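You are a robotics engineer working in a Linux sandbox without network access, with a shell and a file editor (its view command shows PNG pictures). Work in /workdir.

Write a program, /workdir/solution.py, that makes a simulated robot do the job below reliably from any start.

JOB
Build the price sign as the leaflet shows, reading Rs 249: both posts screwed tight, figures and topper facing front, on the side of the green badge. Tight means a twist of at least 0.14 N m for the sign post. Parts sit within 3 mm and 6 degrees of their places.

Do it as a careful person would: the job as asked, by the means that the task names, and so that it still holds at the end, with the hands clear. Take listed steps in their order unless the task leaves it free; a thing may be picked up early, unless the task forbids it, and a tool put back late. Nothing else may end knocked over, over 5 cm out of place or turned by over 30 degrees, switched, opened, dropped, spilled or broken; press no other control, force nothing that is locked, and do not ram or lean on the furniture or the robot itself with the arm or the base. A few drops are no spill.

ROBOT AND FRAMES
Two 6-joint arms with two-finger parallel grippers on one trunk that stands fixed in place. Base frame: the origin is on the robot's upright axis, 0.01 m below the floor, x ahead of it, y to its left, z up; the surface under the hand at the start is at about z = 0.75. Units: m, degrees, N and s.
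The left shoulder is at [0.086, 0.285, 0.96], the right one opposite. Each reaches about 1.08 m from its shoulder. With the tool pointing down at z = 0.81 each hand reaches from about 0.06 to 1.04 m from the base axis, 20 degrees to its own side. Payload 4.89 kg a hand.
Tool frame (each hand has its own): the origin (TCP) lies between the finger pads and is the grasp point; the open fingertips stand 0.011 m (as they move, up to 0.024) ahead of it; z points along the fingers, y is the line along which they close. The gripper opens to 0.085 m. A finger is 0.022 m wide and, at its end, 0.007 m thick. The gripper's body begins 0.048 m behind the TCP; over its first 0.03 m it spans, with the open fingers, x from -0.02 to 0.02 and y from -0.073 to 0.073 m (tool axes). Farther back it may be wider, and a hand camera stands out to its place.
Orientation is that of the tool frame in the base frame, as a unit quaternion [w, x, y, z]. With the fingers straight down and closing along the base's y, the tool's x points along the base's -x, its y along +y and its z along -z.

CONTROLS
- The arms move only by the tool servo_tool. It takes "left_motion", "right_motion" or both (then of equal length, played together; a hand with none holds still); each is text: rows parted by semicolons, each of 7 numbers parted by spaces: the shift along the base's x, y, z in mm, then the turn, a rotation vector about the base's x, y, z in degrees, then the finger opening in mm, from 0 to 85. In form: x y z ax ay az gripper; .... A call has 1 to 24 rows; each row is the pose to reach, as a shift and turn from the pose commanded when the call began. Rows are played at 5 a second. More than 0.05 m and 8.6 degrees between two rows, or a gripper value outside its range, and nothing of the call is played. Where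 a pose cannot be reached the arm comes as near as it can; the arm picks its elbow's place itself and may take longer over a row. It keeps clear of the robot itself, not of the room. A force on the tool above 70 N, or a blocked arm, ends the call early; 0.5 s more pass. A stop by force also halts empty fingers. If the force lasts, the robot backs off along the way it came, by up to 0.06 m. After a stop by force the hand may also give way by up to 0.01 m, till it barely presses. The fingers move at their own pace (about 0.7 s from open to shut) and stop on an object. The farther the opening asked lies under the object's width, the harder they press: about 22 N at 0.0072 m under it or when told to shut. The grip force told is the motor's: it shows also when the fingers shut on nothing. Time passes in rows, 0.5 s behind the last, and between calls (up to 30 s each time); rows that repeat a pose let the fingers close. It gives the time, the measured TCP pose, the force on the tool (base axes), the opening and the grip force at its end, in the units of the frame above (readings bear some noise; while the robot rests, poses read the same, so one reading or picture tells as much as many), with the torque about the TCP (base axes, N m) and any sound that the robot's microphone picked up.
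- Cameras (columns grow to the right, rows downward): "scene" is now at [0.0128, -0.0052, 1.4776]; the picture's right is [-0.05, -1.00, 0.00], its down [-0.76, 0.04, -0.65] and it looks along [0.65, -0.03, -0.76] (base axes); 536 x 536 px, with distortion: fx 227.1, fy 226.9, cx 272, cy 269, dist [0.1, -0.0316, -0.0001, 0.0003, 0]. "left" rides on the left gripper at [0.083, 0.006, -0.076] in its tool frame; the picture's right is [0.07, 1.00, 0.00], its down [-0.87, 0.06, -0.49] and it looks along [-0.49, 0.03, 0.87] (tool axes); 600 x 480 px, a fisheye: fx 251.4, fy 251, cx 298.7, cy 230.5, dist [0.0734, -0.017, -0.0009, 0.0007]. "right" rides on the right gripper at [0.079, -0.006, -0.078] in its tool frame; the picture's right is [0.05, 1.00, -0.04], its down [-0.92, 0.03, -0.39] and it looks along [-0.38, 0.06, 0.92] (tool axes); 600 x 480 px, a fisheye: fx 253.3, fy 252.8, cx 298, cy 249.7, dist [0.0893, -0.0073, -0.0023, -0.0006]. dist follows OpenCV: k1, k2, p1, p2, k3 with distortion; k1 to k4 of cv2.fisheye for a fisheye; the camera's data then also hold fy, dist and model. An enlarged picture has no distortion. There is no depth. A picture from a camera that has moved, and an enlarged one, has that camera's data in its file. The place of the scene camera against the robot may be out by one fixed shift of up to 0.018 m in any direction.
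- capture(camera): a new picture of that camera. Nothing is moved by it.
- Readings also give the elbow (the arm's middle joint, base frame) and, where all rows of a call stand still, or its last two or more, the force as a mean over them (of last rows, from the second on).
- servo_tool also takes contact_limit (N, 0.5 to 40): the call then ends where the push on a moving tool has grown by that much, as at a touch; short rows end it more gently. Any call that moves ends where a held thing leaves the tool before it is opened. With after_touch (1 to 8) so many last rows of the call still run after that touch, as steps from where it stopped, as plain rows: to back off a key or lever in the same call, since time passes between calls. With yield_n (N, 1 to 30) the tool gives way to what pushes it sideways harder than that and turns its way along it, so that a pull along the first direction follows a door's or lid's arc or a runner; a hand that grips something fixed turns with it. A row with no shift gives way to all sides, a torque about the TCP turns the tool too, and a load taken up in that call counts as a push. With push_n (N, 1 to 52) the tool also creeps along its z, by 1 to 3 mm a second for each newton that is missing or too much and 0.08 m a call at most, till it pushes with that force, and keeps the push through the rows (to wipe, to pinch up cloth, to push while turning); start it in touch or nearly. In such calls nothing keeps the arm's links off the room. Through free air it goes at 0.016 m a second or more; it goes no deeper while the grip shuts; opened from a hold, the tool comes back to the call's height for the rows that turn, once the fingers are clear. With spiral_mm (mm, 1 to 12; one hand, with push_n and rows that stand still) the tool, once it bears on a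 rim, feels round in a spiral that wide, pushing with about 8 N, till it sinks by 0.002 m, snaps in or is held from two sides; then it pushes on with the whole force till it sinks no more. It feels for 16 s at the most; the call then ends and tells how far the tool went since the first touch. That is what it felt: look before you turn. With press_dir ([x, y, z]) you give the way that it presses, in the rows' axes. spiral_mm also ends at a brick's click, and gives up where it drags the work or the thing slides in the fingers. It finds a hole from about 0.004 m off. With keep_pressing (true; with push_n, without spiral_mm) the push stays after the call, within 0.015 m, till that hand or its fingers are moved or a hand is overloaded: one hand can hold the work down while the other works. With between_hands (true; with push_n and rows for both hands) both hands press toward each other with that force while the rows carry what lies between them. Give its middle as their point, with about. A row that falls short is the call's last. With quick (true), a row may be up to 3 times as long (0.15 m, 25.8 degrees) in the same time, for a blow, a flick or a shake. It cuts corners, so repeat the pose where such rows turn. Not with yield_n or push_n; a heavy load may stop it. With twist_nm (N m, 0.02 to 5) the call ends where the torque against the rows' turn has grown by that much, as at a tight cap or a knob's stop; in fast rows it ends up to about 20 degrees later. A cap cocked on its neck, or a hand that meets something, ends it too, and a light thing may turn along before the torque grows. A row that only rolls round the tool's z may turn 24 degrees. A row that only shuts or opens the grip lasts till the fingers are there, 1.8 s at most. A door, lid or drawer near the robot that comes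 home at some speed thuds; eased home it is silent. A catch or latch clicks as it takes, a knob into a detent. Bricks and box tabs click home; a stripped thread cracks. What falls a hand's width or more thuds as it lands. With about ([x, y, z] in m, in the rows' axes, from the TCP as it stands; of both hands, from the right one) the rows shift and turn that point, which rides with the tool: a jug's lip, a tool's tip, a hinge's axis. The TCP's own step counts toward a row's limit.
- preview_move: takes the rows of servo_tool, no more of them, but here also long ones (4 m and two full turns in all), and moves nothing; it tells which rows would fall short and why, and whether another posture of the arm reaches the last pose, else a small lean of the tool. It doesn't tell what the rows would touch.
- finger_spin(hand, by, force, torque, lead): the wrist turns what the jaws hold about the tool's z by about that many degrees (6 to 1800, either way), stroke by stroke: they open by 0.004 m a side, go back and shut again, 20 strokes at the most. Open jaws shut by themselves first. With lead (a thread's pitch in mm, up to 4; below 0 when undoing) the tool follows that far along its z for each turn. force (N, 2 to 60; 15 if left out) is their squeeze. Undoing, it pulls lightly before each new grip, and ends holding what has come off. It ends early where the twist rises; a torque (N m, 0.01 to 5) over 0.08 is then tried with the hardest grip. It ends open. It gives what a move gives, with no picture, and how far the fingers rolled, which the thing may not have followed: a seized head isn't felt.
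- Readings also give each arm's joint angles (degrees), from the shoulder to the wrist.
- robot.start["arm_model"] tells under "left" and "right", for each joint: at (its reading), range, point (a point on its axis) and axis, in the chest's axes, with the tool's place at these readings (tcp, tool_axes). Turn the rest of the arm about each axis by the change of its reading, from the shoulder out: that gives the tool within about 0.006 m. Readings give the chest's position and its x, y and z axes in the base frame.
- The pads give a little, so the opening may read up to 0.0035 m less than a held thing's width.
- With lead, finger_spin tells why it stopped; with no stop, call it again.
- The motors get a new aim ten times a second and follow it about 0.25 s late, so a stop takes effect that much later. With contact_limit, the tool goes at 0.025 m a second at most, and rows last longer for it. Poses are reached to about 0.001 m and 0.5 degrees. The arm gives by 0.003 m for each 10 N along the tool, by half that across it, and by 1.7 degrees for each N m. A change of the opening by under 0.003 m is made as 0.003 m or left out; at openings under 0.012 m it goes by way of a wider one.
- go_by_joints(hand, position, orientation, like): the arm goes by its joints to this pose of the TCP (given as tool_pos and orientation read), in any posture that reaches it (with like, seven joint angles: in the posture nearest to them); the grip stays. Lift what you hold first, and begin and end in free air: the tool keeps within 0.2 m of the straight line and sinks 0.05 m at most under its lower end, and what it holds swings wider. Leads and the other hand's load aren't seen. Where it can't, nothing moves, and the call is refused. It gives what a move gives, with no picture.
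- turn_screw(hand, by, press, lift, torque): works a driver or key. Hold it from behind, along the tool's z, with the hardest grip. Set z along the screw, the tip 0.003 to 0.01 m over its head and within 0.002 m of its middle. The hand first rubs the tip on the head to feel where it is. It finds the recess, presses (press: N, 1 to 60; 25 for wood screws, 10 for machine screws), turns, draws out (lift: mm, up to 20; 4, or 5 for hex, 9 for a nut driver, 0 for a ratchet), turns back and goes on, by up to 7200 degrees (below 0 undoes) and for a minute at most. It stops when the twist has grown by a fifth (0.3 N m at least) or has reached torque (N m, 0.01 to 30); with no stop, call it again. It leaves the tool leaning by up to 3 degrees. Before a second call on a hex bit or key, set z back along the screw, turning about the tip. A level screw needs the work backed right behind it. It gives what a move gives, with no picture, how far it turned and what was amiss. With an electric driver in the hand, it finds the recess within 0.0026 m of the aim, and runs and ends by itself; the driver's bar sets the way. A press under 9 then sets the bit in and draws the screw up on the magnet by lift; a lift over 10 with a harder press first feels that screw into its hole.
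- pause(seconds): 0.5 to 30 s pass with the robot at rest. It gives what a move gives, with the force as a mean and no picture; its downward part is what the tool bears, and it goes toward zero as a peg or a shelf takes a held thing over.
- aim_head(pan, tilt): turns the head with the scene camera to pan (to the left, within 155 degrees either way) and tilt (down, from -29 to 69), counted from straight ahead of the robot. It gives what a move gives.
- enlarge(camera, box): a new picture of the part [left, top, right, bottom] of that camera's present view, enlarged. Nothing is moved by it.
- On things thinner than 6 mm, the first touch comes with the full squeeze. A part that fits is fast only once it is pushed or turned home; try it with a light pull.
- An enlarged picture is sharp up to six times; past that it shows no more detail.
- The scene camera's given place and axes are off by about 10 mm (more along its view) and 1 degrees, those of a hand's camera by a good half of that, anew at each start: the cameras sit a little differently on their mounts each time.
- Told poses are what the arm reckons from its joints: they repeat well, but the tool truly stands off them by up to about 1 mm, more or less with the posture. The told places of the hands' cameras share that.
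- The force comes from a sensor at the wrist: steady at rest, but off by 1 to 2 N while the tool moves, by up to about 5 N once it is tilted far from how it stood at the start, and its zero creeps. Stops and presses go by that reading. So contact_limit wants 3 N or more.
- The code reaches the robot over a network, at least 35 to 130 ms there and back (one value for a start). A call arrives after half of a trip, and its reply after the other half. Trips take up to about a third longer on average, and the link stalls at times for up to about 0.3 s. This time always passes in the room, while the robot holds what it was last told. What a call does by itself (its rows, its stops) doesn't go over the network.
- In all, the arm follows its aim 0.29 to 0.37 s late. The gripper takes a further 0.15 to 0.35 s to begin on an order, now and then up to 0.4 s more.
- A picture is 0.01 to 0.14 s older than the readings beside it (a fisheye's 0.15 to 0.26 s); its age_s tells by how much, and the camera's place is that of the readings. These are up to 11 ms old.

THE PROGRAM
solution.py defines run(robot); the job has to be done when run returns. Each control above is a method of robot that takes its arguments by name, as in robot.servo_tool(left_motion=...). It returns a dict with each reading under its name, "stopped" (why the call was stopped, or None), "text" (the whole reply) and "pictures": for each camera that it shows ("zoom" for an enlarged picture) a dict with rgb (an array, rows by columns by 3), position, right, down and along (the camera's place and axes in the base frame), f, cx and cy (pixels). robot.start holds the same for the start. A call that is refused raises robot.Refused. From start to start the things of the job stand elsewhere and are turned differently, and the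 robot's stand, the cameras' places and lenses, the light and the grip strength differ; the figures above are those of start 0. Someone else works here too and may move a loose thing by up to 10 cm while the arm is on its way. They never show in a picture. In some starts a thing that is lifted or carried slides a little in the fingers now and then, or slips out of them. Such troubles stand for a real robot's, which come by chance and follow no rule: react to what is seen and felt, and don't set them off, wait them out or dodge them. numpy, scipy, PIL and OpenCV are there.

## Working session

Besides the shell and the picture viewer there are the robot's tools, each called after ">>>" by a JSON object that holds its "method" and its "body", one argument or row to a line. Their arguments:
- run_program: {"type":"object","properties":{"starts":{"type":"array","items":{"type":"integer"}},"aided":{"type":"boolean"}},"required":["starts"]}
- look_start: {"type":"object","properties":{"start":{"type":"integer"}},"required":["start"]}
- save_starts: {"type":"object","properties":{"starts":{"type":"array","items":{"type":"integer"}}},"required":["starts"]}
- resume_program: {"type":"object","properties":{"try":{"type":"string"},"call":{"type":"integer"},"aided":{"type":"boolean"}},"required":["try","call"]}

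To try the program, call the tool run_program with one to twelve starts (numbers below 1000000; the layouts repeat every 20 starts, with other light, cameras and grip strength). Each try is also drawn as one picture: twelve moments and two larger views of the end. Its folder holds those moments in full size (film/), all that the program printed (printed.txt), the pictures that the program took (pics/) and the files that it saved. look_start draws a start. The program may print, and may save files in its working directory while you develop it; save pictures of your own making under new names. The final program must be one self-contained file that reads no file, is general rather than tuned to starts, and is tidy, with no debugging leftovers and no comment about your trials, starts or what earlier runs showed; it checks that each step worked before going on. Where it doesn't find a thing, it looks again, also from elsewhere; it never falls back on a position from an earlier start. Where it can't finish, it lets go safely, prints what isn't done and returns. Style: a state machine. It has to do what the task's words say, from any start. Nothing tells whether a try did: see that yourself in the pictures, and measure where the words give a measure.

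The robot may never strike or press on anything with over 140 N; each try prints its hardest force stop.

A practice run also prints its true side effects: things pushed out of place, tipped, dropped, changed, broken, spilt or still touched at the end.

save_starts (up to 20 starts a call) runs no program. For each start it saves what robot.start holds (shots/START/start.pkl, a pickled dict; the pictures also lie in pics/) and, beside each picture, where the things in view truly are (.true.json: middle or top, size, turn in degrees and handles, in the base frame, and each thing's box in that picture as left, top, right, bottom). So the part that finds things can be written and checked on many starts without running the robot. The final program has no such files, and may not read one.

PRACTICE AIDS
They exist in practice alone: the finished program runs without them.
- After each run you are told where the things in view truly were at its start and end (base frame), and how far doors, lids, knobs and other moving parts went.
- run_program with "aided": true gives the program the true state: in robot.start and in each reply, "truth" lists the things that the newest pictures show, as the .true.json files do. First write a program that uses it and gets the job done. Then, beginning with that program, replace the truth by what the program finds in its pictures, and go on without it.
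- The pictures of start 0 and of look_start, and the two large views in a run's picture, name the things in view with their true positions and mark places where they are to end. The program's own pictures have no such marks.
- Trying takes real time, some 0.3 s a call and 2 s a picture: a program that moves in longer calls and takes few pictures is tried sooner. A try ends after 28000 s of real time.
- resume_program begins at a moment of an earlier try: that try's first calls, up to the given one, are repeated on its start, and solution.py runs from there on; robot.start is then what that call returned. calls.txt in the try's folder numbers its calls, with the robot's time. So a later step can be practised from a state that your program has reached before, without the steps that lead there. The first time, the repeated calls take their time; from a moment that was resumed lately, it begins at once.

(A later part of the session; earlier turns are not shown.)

```bash
cd /workdir && ls && wc -l src/*.py && cat src/50_job.py
```

```text
dev
keep
pics
runs
shots
solution.py
src
start0
view
     7 src/00_head.py
   108 src/10_geometry.py
   261 src/20_shapes.py
   275 src/30_vision.py
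   210 src/35_search.py
   135 src/37_scene.py
   234 src/40_arm.py
   118 src/45_plan.py
   184 src/47_hands.py
   529 src/50_job.py
  2061 total
# ----------------------------------------------------------------------------
# The job, as a state machine. Each state's method returns the next state.
# ----------------------------------------------------------------------------

class State(enum.Enum):
    FIND_FOOT = "find_foot"
    CALIBRATE = "calibrate"
    FIND_PART = "find_part"
    SEARCH = "search"
    REACH = "reach"
    PICK = "pick"
    READ = "read"
    HAND_OVER = "hand_over"
    ALIGN = "align"
    INSERT = "insert"
    CHECK = "check"
    SCREW = "screw"
    RECOVER = "recover"
    TRACK_PART = "track_part"
    PUT_DOWN = "put_down"
    FINISH = "finish"
    END = "end"


class Job:
    """Goes through the leaflet's steps, each from FIND_PART to CHECK. A setback leads to RECOVER."""

    HOLDERS = [(225, 10), (-225, 10)]
    STATIONS = list(itertools.product((-450, -225, 0, 225, 450), (140, 10, -140, -280)))
    MOST_SETBACKS, MOST_WITH_ONE_HOLD = 12, 3
    ROUND_THE_POST = 36.0
    TIGHT_NM, TWIST_NOISE_NM = 0.14, 0.025

    def __init__(self, robot):
        self.robot = robot
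        self.hands = Hands(robot)
        self.calibrated = False
        self.steps = list(STEPS)
        self.setbacks = self.setbacks_before_hold = self.times_put_off = 0
        self.arm = self.hands.arms[0]
        self.part = self.grasp = self.taken_from = None
        self.lost_at, self.searched, self.missed_grips = {}, set(), []
        self.tight = self.carried = False

    def run(self):
        state = State.FIND_FOOT
        while state is not State.END:
            try:
                state = getattr(self, state.value)()
            except (Setback, self.robot.Refused, ValueError) as setback:
                print(f"Setback in {state.value}: {setback}")
                self.setbacks += 1
                state = State.RECOVER if self.setbacks < self.MOST_SETBACKS + 4 else State.END
        print("Not done: " + ", ".join(step.name for step in self.steps) if self.steps else "The sign is built.")

    # The present step.

    @property
    def scene(self):
        return self.hands.scene

    @property
    def helper(self):
        return self.hands.other(self.arm)

    @property
    def step(self):
        return self.steps[0]

    @property
    def depth(self):
        return self.scene.scale * self.step.depth

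    @property
    def carriers(self):
        return [thing for thing in self.scene.sign if thing.kind in self.step.carriers]

    @property
    def gives_up(self):
        return self.setbacks > self.MOST_SETBACKS

    def seat(self, height=0.0):
        """The present part's place, or a pose so much above it."""
        carrier = self.carriers[0]
        base = FRAME_SEAT if carrier.kind == "frame" else 0.0
        return carrier.pose @ shift(self.scene.scale * np.array([self.step.x, 0, self.step.z - base]) + height * Z)

    def height_over_seat(self):
        return (inverse(self.seat()) @ self.part.pose)[2, 3]

    def tool_over_seat(self, height, arm=None, grasp=None):
        """The tool's pose with the part so high above its place. A post may be turned at will."""
        arm = arm or self.arm
        hold = grasp.pose if grasp else inverse(arm.in_hand)
        spin = arm.outward - heading(self.seat() @ hold) if self.step.kind == "post" else 0.0
        return self.seat(height) @ turn(spin * Z) @ hold

    def can_insert(self, arm, grasp):
        return grasp.final and arm.reaches(*(self.tool_over_seat(height, arm, grasp) for height in (0, self.depth + 6)))

    def is_over_seat(self):
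        *sideways, height = place(inverse(self.seat()) @ self.part.pose)
        return self.grasp.final and np.hypot(*sideways) < 15 and height > -5

    def is_in_seat(self):
        return self.is_over_seat() and self.height_over_seat() < self.depth - 4

    # The states.

    def find_foot(self):
        """Finds the badge and lays the job frame under the foot; after a setback, the other way round."""
        for view in self.hands.overviews():
            ways = [foot for foot, _ in find_badge(view, self.hands.TABLE_Z + 20)]
            if ways:
                foot = ways[self.setbacks % 2]
                self.scene.foot.pose = turn(180 * (foot[0, 1] < 0) * Z)
                for arm in self.hands.arms:
                    arm.job = foot @ self.scene.foot.pose
                return State.CALIBRATE
        raise Setback("the badge is not in sight")

    def calibrate(self):
        """Ties both hand cameras to the foot, and takes stock on either side of it."""
        scale = np.mean([self.hands.calibrate(arm) for arm in self.hands.arms])
        left, right = self.hands.arms
        if distance(place(left.job), place(right.job)) > 5:
            raise Setback("the arms do not agree on where the foot is")
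        self.hands.scene = Scene(scale, self.scene.foot.pose)
        self.calibrated, self.setbacks = True, 0
        self.hands.find_leaflet()
        for station in self.HOLDERS:
            self.hands.survey(station)
        return State.FIND_PART

    def find_part(self):
        """Chooses the step's part and the way to take it."""
        parts = self.candidates()
        if not parts:
            return State.SEARCH
        if not self.choose_among(parts):
            self.hands.survey(parts[0].middle, fallen=True, closely=True)
            if not self.choose_among(self.candidates()):
                return self.put_off_step()
        if not self.scene.knows_round(self.part.middle):
            self.hands.survey(self.part.middle, fallen=True)
            return State.FIND_PART
        return State.REACH

    def search(self):
        """Looks at another stretch of the table, near to where the part should be; after all, at each more closely."""
        likely = self.lost_at.get(self.step.kind, self.HOLDERS[self.step.kind != "tile"])
        looks = set(itertools.product(self.STATIONS, (False, True))) - self.searched
        if not looks:
            print(f"The {self.step.name} is nowhere to be seen.")
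            return State.FINISH
        station, closely = min(looks, key=lambda look: distance(look[0], likely) + 400 * look[1])
        self.searched.add((station, closely))
        self.hands.survey(station, fallen=True, closely=closely)
        return State.FIND_PART

    def reach(self):
        """Makes sure from close by that the part is still there, and brings the fingers to it."""
        arm, part, grasp = self.arm, self.part, self.grasp
        self.hands.park(self.helper)
        self.hands.travel(arm, standoff(part, part.pose @ grasp.pose))
        if not self.hands.confirms(arm, part):
            self.scene.loose.remove(part)
            raise Setback(f"the {self.step.name} is no longer where it was")
        if part.lies_flat:
            part.pose = part.levelled().pose
        goal = part.pose @ grasp.pose
        self.missed_grips.append(goal)
        arm.grip(grasp.opening)
        if arm.feel(standoff(part, goal, 38), goal):
            raise Setback(f"the hand met something on its way to the {self.step.name}")
        return State.PICK

    def pick(self):
        """Grips the part and lifts it."""
        arm, part, grasp = self.arm, self.part, self.grasp
        if part.lies_flat and part.kind != "frame" and grasp.width > 30:
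            arm.feel_for_ground(grasp.width)
            grasp = grasp._replace(pose=inverse(part.pose) @ arm.pose)
        self.taken_from = part.pose
        self.close_on(arm, grasp)
        self.scene.loose.remove(part)
        if arm.feel(*way_out(arm, self.scene), force=arm.TOUCH_N if self.scene.is_on_foot(part) else arm.PULL_N):
            arm.rest()
            arm.let_go(70)
            raise Setback(f"the {self.step.name} is stuck")
        self.searched, self.missed_grips, self.times_put_off = set(), [], 0
        return self.carry_on()

    def read(self):
        """Looks at the print of a part that lay on its face."""
        self.hands.show_load(self.arm)
        self.read_part(self.measure_load())
< truncated lines 254-305 >
...    arm.feel(*(against_sag @ self.tool_over_seat(height) for height in (entry, home - 2.5)), step=2)
        if self.height_over_seat() > home + 1.5:
            arm.press(down)
        if self.height_over_seat() > home + 1.5:
            self.measure_load(self.carriers)
        if home + 1.5 < self.height_over_seat() < self.depth + 2.5:
            arm.press(down, spiral_mm=2)
            arm.press(down)
        if not self.is_in_seat():
            raise Setback(f"the {self.step.name} did not go in")
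        self.scene.sign.append(self.part)
        arm.let_go(45)
        return State.CHECK

    def check(self):
        """Looks whether the part sits in its place, from two sides if need be. If it does not, it is taken anew."""
        self.carried = False
        self.hands.travel(self.arm, self.tool_over_seat(45, grasp=self.grasp), roughly=True)
        if not any(self.sits_in_place(attempt) for attempt in range(2)):
            if not self.tight:
                self.scene.sign.remove(self.part)
            raise Setback(f"the {self.step.name} does not sit in its place")
        if self.part.kind == "post" and not self.tight:
            return State.SCREW
        self.steps.pop(0)
        self.part, self.tight, self.setbacks = None, False, 0
        return State.FIND_PART if self.steps else State.FINISH

    def screw(self):
        """Runs the post down its thread by the shaft, then tightens it by its wider base."""
        arm, height = self.arm, np.clip(self.height_over_seat(), 0, THREAD_LENGTH)
        for _ in range(7):
            self.take_post(height + 41 * self.scene.scale, -160)
            stopped = arm.roll(320, lead=THREAD_PITCH, twist_nm=0.1)
            height = max(0.0, height - THREAD_PITCH * (arm.roll_of(arm.pose) + 160) / 360)
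            arm.grip(self.ROUND_THE_POST)
            if stopped and self.tighten(height):
                self.tight = True
                arm.let_go(75)
                return State.CHECK
        raise Setback(f"the {self.step.name} does not get tight")

    def recover(self):
        """Frees the hands, and works out from where the step goes on."""
        if not self.calibrated:
            return State.END if self.gives_up else State.FIND_FOOT
        for arm in (self.helper, self.arm):
            arm.rest()
            if not arm.load and arm.opening < 85:
                arm.let_go(70)
        if self.arm.load:
            self.hands.park(self.helper)
            hopeless = self.gives_up or self.setbacks > self.setbacks_before_hold + self.MOST_WITH_ONE_HOLD
            return State.PUT_DOWN if hopeless else self.carry_on()
        if self.gives_up or not self.steps:
            return State.FINISH
        if self.part in self.scene.sign:
            return State.CHECK
        return State.TRACK_PART if self.part else State.FIND_PART

    def track_part(self):
        """Looks closely where the part was last known to be. One that fell over its place may have gone home."""
        part = self.part
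        if self.carried and self.is_over_seat():
            self.scene.sign.append(part)
            return State.CHECK
        self.part, self.tight, self.carried = None, False, False
        self.lost_at[part.kind] = part.middle[:2]
        self.hands.park(self.arm)
        self.hands.watch(self.helper, place(self.seat()))
        self.hands.follow_sign(self.helper)
        self.hands.survey(part.middle, fallen=True, closely=True, hint=None if part in self.scene.loose else part)
        return State.FIND_PART

    def put_down(self):
        """Sets a wrong part down where it came from; one that is badly held, on the open table."""
        arm, is_wrong = self.arm, self.part.label not in (None, self.step.label)
        goal = (self.taken_from if is_wrong else self.open_spot()) @ inverse(arm.in_hand)
        self.hands.park(self.helper)
        self.hands.travel(arm, shift(50 * Z) @ goal, roughly=True)
        arm.feel(shift(-40 * Z) @ goal, step=3)
        self.carried, self.setbacks = False, self.setbacks + 1
        arm.let_go(70)
        return State.FINISH if self.gives_up else State.TRACK_PART

    def finish(self):
        """Takes both hands clear."""
        for arm in (self.helper, self.arm):
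            self.hands.park(arm)
        return State.END

    # Choosing and taking.

    def candidates(self):
        """The loose parts that are the step's part, or else may be."""
        parts = [thing for thing in self.scene.loose if thing.kind == self.step.kind]
        for part in parts:
            if not any(other.label == self.step.label for other in parts):
                self.hands.read(part)
        return [part for part in parts if part.label == self.step.label] or [part for part in parts if not part.label]

    def choose_among(self, parts):
        """Picks out the part, the arm and the hold that keep best clear of other things. False if there is none.

        Each time that there was none, the fingers may come a little closer to them.
        """
        best, least = -np.inf, 0.5 - 1.5 * min(self.times_put_off, 3)
        for cost, part, arm, grasp in sorted(self.options(parts), key=lambda option: option[0]):
            if 7 - cost <= best:
                break
            room = room_to_take(arm, self.scene, part, grasp, least)
            merit = min(room, 5) + min(room, 20) / 10 - cost
            if room > least and merit > best:
                passes = self.hand_overs_needed(part, arm, grasp)
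                if merit - 3 * max(0, passes - 1) > best:
                    best, self.arm, self.part, self.grasp = merit - 3 * max(0, passes - 1), arm, part, grasp
        return best > -np.inf

    def options(self, parts):
        """The holds from above that are in reach, each with its cost, its part and its arm."""
        for part in parts:
            beside_the_foot = not self.scene.is_on_foot(part)
            arms = self.hands.nearest_first(part.middle)
            for grasp in all_grasps(part.kind, self.scene):
                pose = part.pose @ grasp.pose
                missed = sum(distance(place(pose), place(other)) < 15 and abs(pose[:3, 1] @ other[:3, 1]) > 0.9
                             for other in self.missed_grips)
                cost = grasp.cost + slant(pose) / 15 + 8 * (not grasp.final) + 10 * beside_the_foot + 6 * missed
                for further, arm in enumerate(arms):
                    if slant(pose) < 56 and arm.overreach(pose) < 18 and grasp.final == self.can_insert(arm, grasp):
                        camera_inward = grasp.final and grasp.pose[0, 0] * arm.side < 0
                        yield cost + 3 * further + 0.5 * camera_inward + arm.overreach(pose) / 4, part, arm, grasp

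    def hand_overs_needed(self, part, arm, grasp):
        """How often the part has to change hands before it can be put in; infinite if twice is not enough."""
        if self.can_insert(arm, grasp):
            return 0
        return next((1 if taken.final else 2 for taken in self.next_grasps(part, arm, grasp)), np.inf)

    def next_grasps(self, part, giver, given, directly=False):
        """The holds with which the other hand can take the part over: to put it in, or else to hand it back."""
        taker = self.hands.other(giver)
        grasps = sorted((grasp for grasp in all_grasps(part.kind, self.scene) if grasp.plain),
                        key=lambda grasp: grasp.cost + abs(grasp.pose[:3, 1] @ given.pose[:3, 1]))
        for taken in grasps:
            if self.can_insert(taker, taken) and fit_together(giver, given, taker, taken):
                yield taken
        for taken in () if directly else grasps:
            if (not taken.final and fit_together(giver, given, taker, taken)
                    and any(self.next_grasps(part, taker, taken, directly=True))):
                yield taken

    def plan_hand_over(self):
        """A pose in which the hand offers the part to the other hand, both leaning alike, and that hand's hold."""
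        giver, taker, part = self.arm, self.helper, self.part
        given = self.grasp._replace(pose=inverse(giver.in_hand))
        for grasp in self.next_grasps(part, giver, given):
            coming = (giver.in_hand @ grasp.pose)[:3, 2]
            offer = pose_from(0 * Z, -Z, -giver.side * X) @ inverse(pose_from(0 * Z, Z + coming, Z - coming))
            for height, ahead, swing in itertools.product((110, 150, 200, 260), (150, 210, 100), (0, -20, 20, -40, 40)):
                pose = shift(place(self.scene.foot.pose) + (0, -ahead, height)) @ turn(swing * Z) @ offer
                offered = part.twin_at(pose @ giver.in_hand)
                hold = offered.pose @ grasp.pose
                bodies = (offered, giver.gripper_at(pose, 85), taker.gripper_at(hold, 85))
                if (giver.reaches(pose) and taker.reaches(hold, hold @ shift(-75 * Z))
                        and min(map(self.scene.room_for, bodies)) > 25):
                    return pose, grasp
        raise Setback("the hands cannot meet")

    def put_off_step(self):
        """The tiles may go in in any order, so one that is hemmed in waits till the others are out of its way."""
        step, self.part = self.steps.pop(0), None
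        self.steps.insert(sum(step.kind == other.kind == "tile" for other in self.steps), step)
        self.times_put_off += 1
        raise Setback(f"there is no room to grip the {step.name}")

    def open_spot(self):
        """The held part's pose on a free stretch of the table that is in reach."""
        arm, part = self.arm, self.part
        spots = [*(place(self.scene.foot.pose)[:2] + (x * arm.side, -190) for x in (0, 130, 260)), part.middle[:2]]
        poses = [shift(*(spot - part.middle[:2]), -BOARD_THICKNESS - part.bottom) @ part.pose for spot in spots]
        return max(poses, key=lambda pose: (arm.reaches(pose @ inverse(arm.in_hand)),
                                            self.scene.room_for(part.twin_at(shift(20 * Z) @ pose))))

    def close_on(self, arm, grasp):
        arm.grip(0)
        if not 0.55 * grasp.width < arm.width < grasp.width + 2:
            raise Setback(f"the fingers did not close on the {self.step.name}")
        self.arm, self.grasp, self.carried, self.setbacks_before_hold = arm, grasp, True, self.setbacks
        self.part.pose = arm.pose @ inverse(grasp.pose)
        arm.hold(self.part)

    def carry_on(self):
        """The state that is due for the part in the hand."""
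        if self.part.label != self.step.label:
            return State.PUT_DOWN if self.part.label else State.READ
        return State.ALIGN if self.can_insert(self.arm, self.grasp) else State.HAND_OVER

    # Measuring.

    def watch_seat(self, attempt=0):
        self.hands.watch(self.helper, place(self.seat(self.depth)), self.setbacks + attempt)
        if self.hands.follow_sign(self.helper):
            self.hands.park(self.helper)
            raise Setback("the sign has been moved")

    def measure_load(self, carriers=()):
        """Measures how the part sits in the fingers, and where its carriers are. Returns the views."""
        arm, part = self.arm, self.part
        beyond = self.seat() if carriers else shift(self.hands.MOST_SLIDE * arm.pose[:3, 2]) @ part.pose
        views = self.hands.views_of(arm, np.vstack([part.corners, part.twin_at(beyond).corners]))
        part.pose, pads = arm.pose @ inverse(self.grasp.pose), arm.pose @ shift(12 * Z)
        settle_slid(part, views, pads, self.scene.but(part))
        for axis in (Z, X, Y) if part.kind == "frame" else ():
            twin = settle(part.turned_over(axis), views, (2, 1, 2, 0.4, 2, 0.5), self.scene.but(part), pads)
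            if twin.support > part.support + 0.1:
                self.note_turned(inverse(part.pose) @ part.turned_over(axis).pose)
                part.pose, part.support = twin.pose, twin.support
        support = settle_together(part, pads, (1.5, 0.7, 1.5, 0.4, 2.0, 0.5), carriers, views,
                                  self.scene.but(part, *carriers))
        if part.support < 0.5:
            raise Setback(f"the {self.step.name} cannot be made out in the fingers")
        arm.hold(part)
        if support < 0.35:
            raise Setback(f"the place for the {self.step.name} cannot be made out")
        return views

    def sits_in_place(self, attempt):
        """Measures the part that has been let go against its carriers."""
        part = self.part
        self.watch_seat(attempt)
        part.pose, axes = self.seat(), self.seat(part.shape.middle[2])
        views = self.hands.views_of(self.arm, np.vstack([part.corners, part.corners + self.depth * Z]))
        settle_slid(part, views, axes, self.scene.but(part))
        settle_together(part, axes, (1, 1, 3, 1, 2, 1), self.carriers, views, self.scene.but(part, *self.carriers))
        *sideways, proud = apply(inverse(self.seat(part.shape.middle[2])), part.middle)
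        if part.kind == "post" and not self.tight:
            proud -= THREAD_LENGTH
        return part.support > 0.45 and np.hypot(*sideways) < 3.5 and proud < 2.2 and lean(part.pose) < 3.5

    def read_part(self, views):
        """Reads the held tile or topper, which may turn out to be the other way round, or another step's."""
        if self.step.label:
            before = self.part.pose
            self.scene.read(self.part, views)
            self.note_turned(inverse(before) @ self.part.pose)
            self.steps.sort(key=lambda step: step.label != self.part.label)

    def note_turned(self, flip):
        """The held part has turned out to be another way round than it seemed."""
        still_by_its_top = self.grasp.final and flip[2, 2] > 0
        self.grasp = self.grasp._replace(pose=inverse(flip) @ self.grasp.pose, final=still_by_its_top)
        self.taken_from, self.arm.in_hand = self.taken_from @ flip, self.arm.in_hand @ flip

    # Screwing.

    def take_post(self, tips_height, roll):
        """Grips the post on its stud, with the last joint at roll. Returns the twist read before the grip."""
        arm = self.arm
        arm.opening = self.ROUND_THE_POST
        arm.roll(roll - arm.roll_of(arm.aim))
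        arm.feel(arm.rolled(self.seat(tips_height + fingertip(20)) @ from_above(0 * Z, 0), roll))
        free = arm.twist
        arm.grip(0)
        if arm.width < 10:
            raise Setback(f"the {self.step.name} is not on its stud")
        return free

    def tighten(self, height):
        """Turns on by small steps. True once the post has borne more than the twist that counts as tight."""
        arm, twists = self.arm, []
        free = self.take_post(height + self.scene.scale * POST_TOP - 71, -40)
        while len(twists) < 20 and sum(twist > self.TIGHT_NM + 2 * self.TWIST_NOISE_NM for twist in twists) < 2:
            arm.roll(4, step=2)
            twists.append(arm.twist - free)
        arm.grip(self.ROUND_THE_POST)
        return max(twists) > self.TIGHT_NM + self.TWIST_NOISE_NM


def run(robot):
    Job(robot).run()
```

```bash
cd /workdir && sed -n 180,250p src/50_job.py
```

```text
        arm, part, grasp = self.arm, self.part, self.grasp
        if part.lies_flat and part.kind != "frame" and grasp.width > 30:
            arm.feel_for_ground(grasp.width)
            grasp = grasp._replace(pose=inverse(part.pose) @ arm.pose)
        self.taken_from = part.pose
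        self.close_on(arm, grasp)
        self.scene.loose.remove(part)
        if arm.feel(*way_out(arm, self.scene), force=arm.TOUCH_N if self.scene.is_on_foot(part) else arm.PULL_N):
            arm.rest()
            arm.let_go(70)
            raise Setback(f"the {self.step.name} is stuck")
        self.searched, self.missed_grips, self.times_put_off = set(), [], 0
        return self.carry_on()

    def read(self):
        """Looks at the print of a part that lay on its face."""
        self.hands.show_load(self.arm)
        self.read_part(self.measure_load())
        if not self.part.label:
            raise Setback(f"the {self.part.kind} in the hand cannot be read")
        self.hands.park(self.helper)
        return self.carry_on()

    def hand_over(self):
        """Passes the part to the other hand, on its way to a hold by its top."""
        giver, taker, part = self.arm, self.helper, self.part
        pose, grasp = self.plan_hand_over()
        self.hands.travel(giver, pose)
        self.hands.travel(taker, part.pose @ grasp.pose @ shift(-75 * Z))
        view = self.measure_load()[1]
        goal = shift(place(taker.pose @ taker.mount) - view.eye) @ part.pose @ grasp.pose
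        if not taker.is_at(goal @ shift(-75 * Z), 15, 8):
            raise Setback(f"the {self.step.name} has slid in the fingers")
        taker.grip(grasp.opening + 6)
        if taker.feel(goal @ shift(-60 * Z), goal):
            raise Setback("the hands met something as they closed in")
        self.close_on(taker, grasp)
        self.taken_from = shift(part.twin_at(self.taken_from).middle * (1, 1, 0))
        giver.let_go(70)
        self.hands.park(giver)
        return self.carry_on()

    def align(self):
        """Brings the part just over its place, by what both hands see.

        There the topper hides the frame, which is therefore measured while the topper is still to one side.
        """
        arm, near, hides_place = self.arm, self.depth + 6, self.part.kind == "topper"
        if not self.is_over_seat():
            self.hands.travel(arm, shift(-30 * hides_place * Y) @ self.tool_over_seat(self.depth + 45), roughly=True)
        self.watch_seat()
        self.read_part(self.measure_load(self.carriers))
        if self.carry_on() is not State.ALIGN:
            raise Setback(f"the {self.part.kind} in the hand is not as it seemed")
        for _ in range(4):
            if self.is_in_seat() or arm.is_at(self.tool_over_seat(near), 3, 2):
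                return State.INSERT
            height = self.height_over_seat()
            arm.feel(shift(max(0.0, near - height) * Z) @ arm.aim,
                     self.tool_over_seat(max(height, near + 3)), self.tool_over_seat(near))
            self.measure_load(() if hides_place else self.carriers)
        raise Setback(f"the {self.step.name} does not line up with its place")

    def insert(self):
        """Lowers the part and presses it home; if it catches on the rim, feels round for the way in."""
        arm, down = self.arm, -self.seat()[:3, 2]
        home = THREAD_LENGTH if self.part.kind == "post" else 0.0
        entry = min(self.depth + 2, self.height_over_seat())
        against_sag = shift((place(arm.aim @ arm.in_hand) - place(self.part.pose)) * (0.6, 0.6, 0))
        arm.feel(*(against_sag @ self.tool_over_seat(height) for height in (entry, home - 2.5)), step=2)
        if self.height_over_seat() > home + 1.5:
```

```bash
cd /workdir && cat src/30_vision.py
```

```text
# ----------------------------------------------------------------------------
# Seeing: pictures, edge fits and searches.
# ----------------------------------------------------------------------------

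def camera_pose(picture):
    pose = shift(1000 * np.asarray(picture["position"]))
    axes = np.array([picture["right"], picture["down"], picture["along"]]).T
    pose[:3, :3] = Rotation.from_matrix(axes).as_matrix()
    return pose


def zoom_box(lens, pose, points):
    """The square of a camera's plain picture that holds the points."""
    rays = apply(inverse(pose), points)
    angle = np.minimum(np.arctan2(np.linalg.norm(rays[:, :2], axis=1), rays[:, 2]), 1.0)
    radius = angle if lens.get("model") == "fisheye" else np.tan(angle)
    k1, k2 = lens.get("dist", (0, 0))[:2]
    radius = radius * (1 + k1 * radius ** 2 + k2 * radius ** 4)
    pixels = (lens["cx"], lens["cy"]) + lens["f"] * radius[:, None] * unit(rays[:, :2])
    size = np.array(lens["rgb"].shape[1::-1])
    half = np.clip(np.ptp(pixels, axis=0).max() / 2 + 5, size.max() / 12, size.min() / 2)
    middle = np.clip((pixels.min(0) + pixels.max(0)) / 2, half, size - half)
    return [int(v) for v in (*(middle - half), *(middle + half))]


def channel(rgb, name):
    red, green, blue = np.moveaxis(rgb, -1, 0)
    if name == "yellow":
        return (np.minimum(red, green) - blue) / (np.maximum(red, green) + 10)
    if name == "red":
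        return (red - np.maximum(green, blue)) / (red + 10)
    if name == "green":
        return (green - np.maximum(red, blue)) / (green + 10)
    if name == "brown":
        return (red - blue) / (red + blue + 10)
    return np.log((red + green + blue) / 3 + 10)


class View:
    """An enlarged picture with its camera's pose, and the grippers that stood in its way."""

    def __init__(self, picture, pose, blockers=()):
        self.rgb = cv2.GaussianBlur(picture["rgb"].astype(np.float32), (0, 0), 0.8)
        self.f = picture["f"]
        self.centre = np.array([picture["cx"], picture["cy"]]) - 0.5
        self.told, self.pose, self.blockers = camera_pose(picture), pose, list(blockers)
        self.grain = float(np.median(np.linalg.norm(np.diff(self.rgb[::4], axis=1), axis=2)))

    @property
    def eye(self):
        return place(self.pose)

    def project(self, points, pose=None):
        rays = apply(inverse(self.pose if pose is None else pose), points)
        return self.f * rays[..., :2] / np.maximum(rays[..., 2:], 1.0) + self.centre

    def on_level(self, pixels, height):
        rays = np.c_[(pixels - self.centre) / self.f, np.ones(len(pixels))] @ self.pose[:3, :3].T
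        return self.eye + rays * ((height - self.eye[2]) / np.minimum(rays[:, 2:], -1e-3))

    def sample(self, pixels):
        pixels = pixels.astype(np.float32)
        return cv2.remap(self.rgb, pixels[..., 0], pixels[..., 1], cv2.INTER_LINEAR,
                         borderMode=cv2.BORDER_REPLICATE)

    def shows(self, points, others=()):
        """Which points lie in the picture, with no gripper or other thing before them."""
        pixels = self.project(points)
        shown = np.all((pixels > 4) & (pixels < np.array(self.rgb.shape[1::-1]) - 5), axis=1)
        for things, margin in ((self.blockers, 1.0), (others, 0.5)):
            for thing in things:
                shown[shown] = ~thing.hides(self.eye, points[shown], margin)
        return shown

    def covered_by(self, things):
        """The pixels that the things take up, with a margin."""
        covered = np.zeros(self.rgb.shape[:2], np.uint8)
        for thing in things:
            for hull in thing.shape.hulls + (-1.5, 1.5):
                points = apply(thing.pose, list(itertools.product(*np.linspace(*hull.T, 7).T)))
                ahead = points[(points - self.eye) @ self.pose[:3, 2] > 20]
                if len(ahead):
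                    cv2.fillConvexPoly(covered, cv2.convexHull(self.project(ahead).astype(np.int32)), 1)
        return covered > 0


class Edges:
    """The picture's edges that lie nearest to a shape's outline, within a reach in mm."""

    def __init__(self, view, camera, shape, pose, reach, others=()):
        back = inverse(pose)
        points, along, falls = shape.outline(apply(back, place(camera)), unit(back[:3, 2]), pose[2, 3] > 45)
        shown = view.shows(apply(pose, points), others)
        self.points, along, falls = points[shown], along[shown], falls[shown]
        self.pixels = self.normals = np.zeros((0, 2))
        self.found = self.close = np.zeros(0, bool)
        self.per_mm = view.f / apply(inverse(camera) @ pose, shape.middle)[2].clip(50)
        self.reach = float(np.clip(reach * self.per_mm, 2.5, 40))
        if not shown.any():
            return
        pixels = view.project(apply(pose, self.points), camera)
        tangents = unit(view.project(apply(pose, self.points + 0.2 * along), camera) - pixels)
        self.normals = tangents[:, ::-1] * (-1, 1)
        falls = view.project(apply(pose, self.points + 0.2 * falls), camera) - pixels
        sign = np.sign(np.sum(falls * self.normals, 1, keepdims=True))
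        steps = np.arange(-int(2 * self.reach) - 3, int(2 * self.reach) + 4) / 2
        across = pixels[:, None] + steps[:, None] * self.normals[:, None]
        profile = np.mean([view.sample(across + k * tangents[:, None]) for k in range(-2, 3)], axis=0)
        slope = np.linalg.norm(profile[:, 2:] - profile[:, :-2], axis=2)
        before, here, after = slope[:, 1:-3], slope[:, 2:-2], slope[:, 3:-1]
        tone = channel(profile, shape.colour)
        fall = sign * (tone[:, :-6] - tone[:, 6:])
        least = 0.6 + 1.5 * view.grain
        peaks = (here >= before) & (here > after) & (here > least) & ((sign == 0) | (fall > 0.04))
        steps = steps[3:-3]
        merit = peaks * np.sqrt(here) * np.exp(-(steps / self.reach) ** 2)
        best = np.arange(len(merit)), merit.argmax(1)
        curve = np.minimum(before[best] - 2 * here[best] + after[best], -1e-6)
        offsets = steps[best[1]] + np.clip(0.25 * (before[best] - after[best]) / curve, -0.5, 0.5)
        self.pixels = pixels + offsets[:, None] * self.normals
        self.found = peaks.any(1)
        self.close = self.found & (np.abs(offsets) < max(1.0, 0.35 * self.per_mm))

    def misfit(self, view, camera, pose):
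        gaps = view.project(apply(pose, self.points), camera) - self.pixels
        return np.sum(gaps * self.normals, 1)[self.found]


def fit_edges(views, shapes, layout, spread, reaches, others=()):
    """Finds the offsets at which the shapes' outlines lie on the pictures' edges.

    layout(offsets) gives the shapes' poses and the cameras' poses; spread is how far each offset
    is expected to go. Returns the offsets and, for each shape, the share of its outline confirmed.
    """
    spread = np.array(spread, float)
    free = np.flatnonzero(spread)
    offsets = np.zeros(len(spread))

    def match(reach):
        poses, cameras = layout(offsets)
        things = [Thing("", shape, pose) for shape, pose in zip(shapes, poses)]
        return {(i, j): Edges(view, cameras[j], shape, poses[i], reach,
                              [*others, *things[:i], *things[i + 1:]])
                for i, shape in enumerate(shapes) for j, view in enumerate(views)}

    def misfit(edges, at):
        poses, cameras = layout(at)
        return np.concatenate([e.misfit(views[j], cameras[j], poses[i]) / (0.25 * e.reach)
                               for (i, j), e in edges.items()])

    for reach in reaches:
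        edges = match(reach)
        gaps = misfit(edges, offsets)
        slopes = np.array([(misfit(edges, offsets + 1e-3 * spread * (np.arange(len(spread)) == k)) - gaps) / 1e-3
                           for k in free]).T
        step = np.zeros(len(free))
        for softness in (16, 4, 1, 1, 1, 1):
            weighted = slopes.T * (0.3 / (1 + (gaps + slopes @ step) ** 2 / softness))
            step = np.linalg.solve(weighted @ slopes + np.eye(len(free)),
                                   -weighted @ gaps - offsets[free] / spread[free])
        offsets[free] += step * spread[free]
    edges = match(reaches[-1])
    close = [np.concatenate([edges[i, j].close for j in range(len(views))]) for i in range(len(shapes))]
    return offsets, [hits.sum() / max(len(hits), 20) for hits in close]


def settle(thing, views, spread, others=(), axes=None, restarts=0):
    """Moves the thing to where the pictures show it.

    spread is how far it may be off, along and about the given axes (else upright ones at its middle).
    A poor fit is tried anew from poses round about.
    """
    axes = shift(thing.middle) if axes is None else axes
    held = inverse(axes) @ thing.pose
    best, thing.support = np.zeros(6), -1.0
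    for jolt in [np.zeros(6), *np.random.default_rng(0).uniform(-1, 1, (restarts, 6))]:
        def layout(offsets, start=best + jolt * spread):
            return [axes @ nudged(np.eye(4), start + offsets) @ held], [view.pose for view in views]

        offsets, (support,) = fit_edges(views, [thing.shape], layout, spread, (3, 2, 1, 0.7), others)
        if support > thing.support + 0.01:
            best = best + jolt * spread + offsets
            thing.pose, thing.support = layout(offsets)[0][0], support
        if thing.support > 0.75:
            break
    return thing


def settle_slid(part, views, axes, others):
    """Like settle, for a part that may have slid far along the axes' z, and swung about their y."""
    held, best = inverse(axes) @ part.pose, part.twin_at(part.pose)
    swings = range(-42, 43, 3 if part.shape.high[0] > 50 else 7)
    for swing, across in itertools.product(sorted(swings, key=abs), (0, -6, 6)):
        for along in range(0, 41, 4):
            twin = part.twin_at(axes @ shift(across, 0, along) @ turn(swing * Y) @ held)
            if settle(twin, views, (3, 0.7, 3, 0.4, 4, 0.5), others, axes).support > best.support + 0.01:
                best = twin
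        if best.support > (0.48 if part.kind == "frame" else 0.65):
            break
    tipped = settle(part.twin_at(best.pose), views, (2, 1, 2, 3, 2, 1), others, axes, restarts=10)
    best = tipped if tipped.support > best.support + 0.07 else best
    part.pose, part.support = best.pose, best.support


def settle_together(part, axes, spread, carriers, views, others):
    """Fits a part and what it goes on, as one body, to two hands' views; the second may be a little off.

    Returns the share of the carriers' outline that is confirmed.
    """
    middle = shift(part.middle)

    def layout(offsets):
        slide = axes @ nudged(np.eye(4), offsets[:6]) @ inverse(axes)
        move = middle @ nudged(np.eye(4), offsets[6:12]) @ inverse(middle)
        return ([slide @ part.pose] + [move @ carrier.pose for carrier in carriers],
                [views[0].pose, shift(offsets[12:]) @ views[1].pose])

    things = [part, *carriers]
    offsets, supports = fit_edges(views, [thing.shape for thing in things], layout,
                                  (*spread, 1.5, 1.5, 0.5, 0.2, 0.1, 0.7, 0.7, 0.7, 0.7),
                                  (2.5, 2, 1.5, 1, 0.7, 0.5), others)
    for thing, pose, support in zip(things, layout(offsets)[0], supports):
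        thing.pose, thing.support = pose, support
    views[1].pose = shift(offsets[12:]) @ views[1].pose
    return np.mean(supports[1:] or [1.0])


def find_badge(view, height):
    """The foot's rough poses that the green patches allow, each with the badge's corners in the picture.

    A patch gives both ways round; the likelier way, with the dark foot behind the badge, comes first.
    """
    green = channel(view.rgb, "green")
    behind = np.array([[(x, y, 0) for x in range(-35, 36, 10)] for y in (30, 40, 50)])
    for level in (0.08, 0.14, 0.2, 0.03):
        patches = cv2.morphologyEx((green > level).astype(np.uint8), cv2.MORPH_OPEN, np.ones((3, 3)))
        outlines = cv2.findContours(patches, cv2.RETR_EXTERNAL, cv2.CHAIN_APPROX_NONE)[0]
        for outline in sorted(outlines, key=cv2.contourArea, reverse=True)[:8]:
            flat = view.on_level(outline[:, 0], height)[:, :2].astype(np.float32)
            middle, (length, width), angle = cv2.minAreaRect(flat)
            if length < width:
                length, width, angle = width, length, angle + 90
            if 64 < length < 95 and 10 < width < 26 and cv2.contourArea(flat) > 0.75 * length * width:
                corners = np.sign(BADGE - BADGE.mean(0)) * (length / 2, width / 2, 0)
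                for badge in sorted((shift(*middle, height) @ turn((angle + flip) * Z) for flip in (0, 180)),
                                    key=lambda badge: np.median(view.sample(view.project(apply(badge, behind))))):
                    yield badge @ shift(-BADGE.mean(0)), view.project(apply(badge, corners))


def calibrate(views, corners, rough_foot):
    """From views of the foot: its pose as this arm reckons, the camera's mount error, the kit's scale."""
    spread = np.array([20, 20, 20, 0.15, 0.15, 5, 5, 5, 5, 0.6, 0.6, 0.6, 0.05])

    def unpack(values):
        return rough_foot @ nudged(np.eye(4), values[:6]), nudged(np.eye(4), values[6:12]), 1 + values[12]

    def layout(values):
        foot, mount_error, scale = unpack(values)
        return [np.diag([scale, scale, scale, 1])], [inverse(foot) @ view.told @ mount_error for view in views]

    def corner_misfit(values):
        (pose,), cameras = layout(values)
        return np.concatenate([(view.project(apply(pose, BADGE), camera) - seen).ravel()
                               for view, camera, seen in zip(views, cameras, corners)] + [values / spread])

    start = least_squares(corner_misfit, np.zeros(13), x_scale=spread, loss="soft_l1", f_scale=2).x
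    for view, camera in zip(views, layout(start)[1]):
        for blocker in view.blockers:
            blocker.pose = camera @ inverse(view.pose) @ blocker.pose
        view.pose = camera
    rest, (support,) = fit_edges(views, [kit_shapes(1.0)["foot"]], lambda rest: layout(start + rest),
                                 spread, (3, 3, 2, 1.5, 1, 0.7, 0.7))
    return (*unpack(start + rest), support)
```

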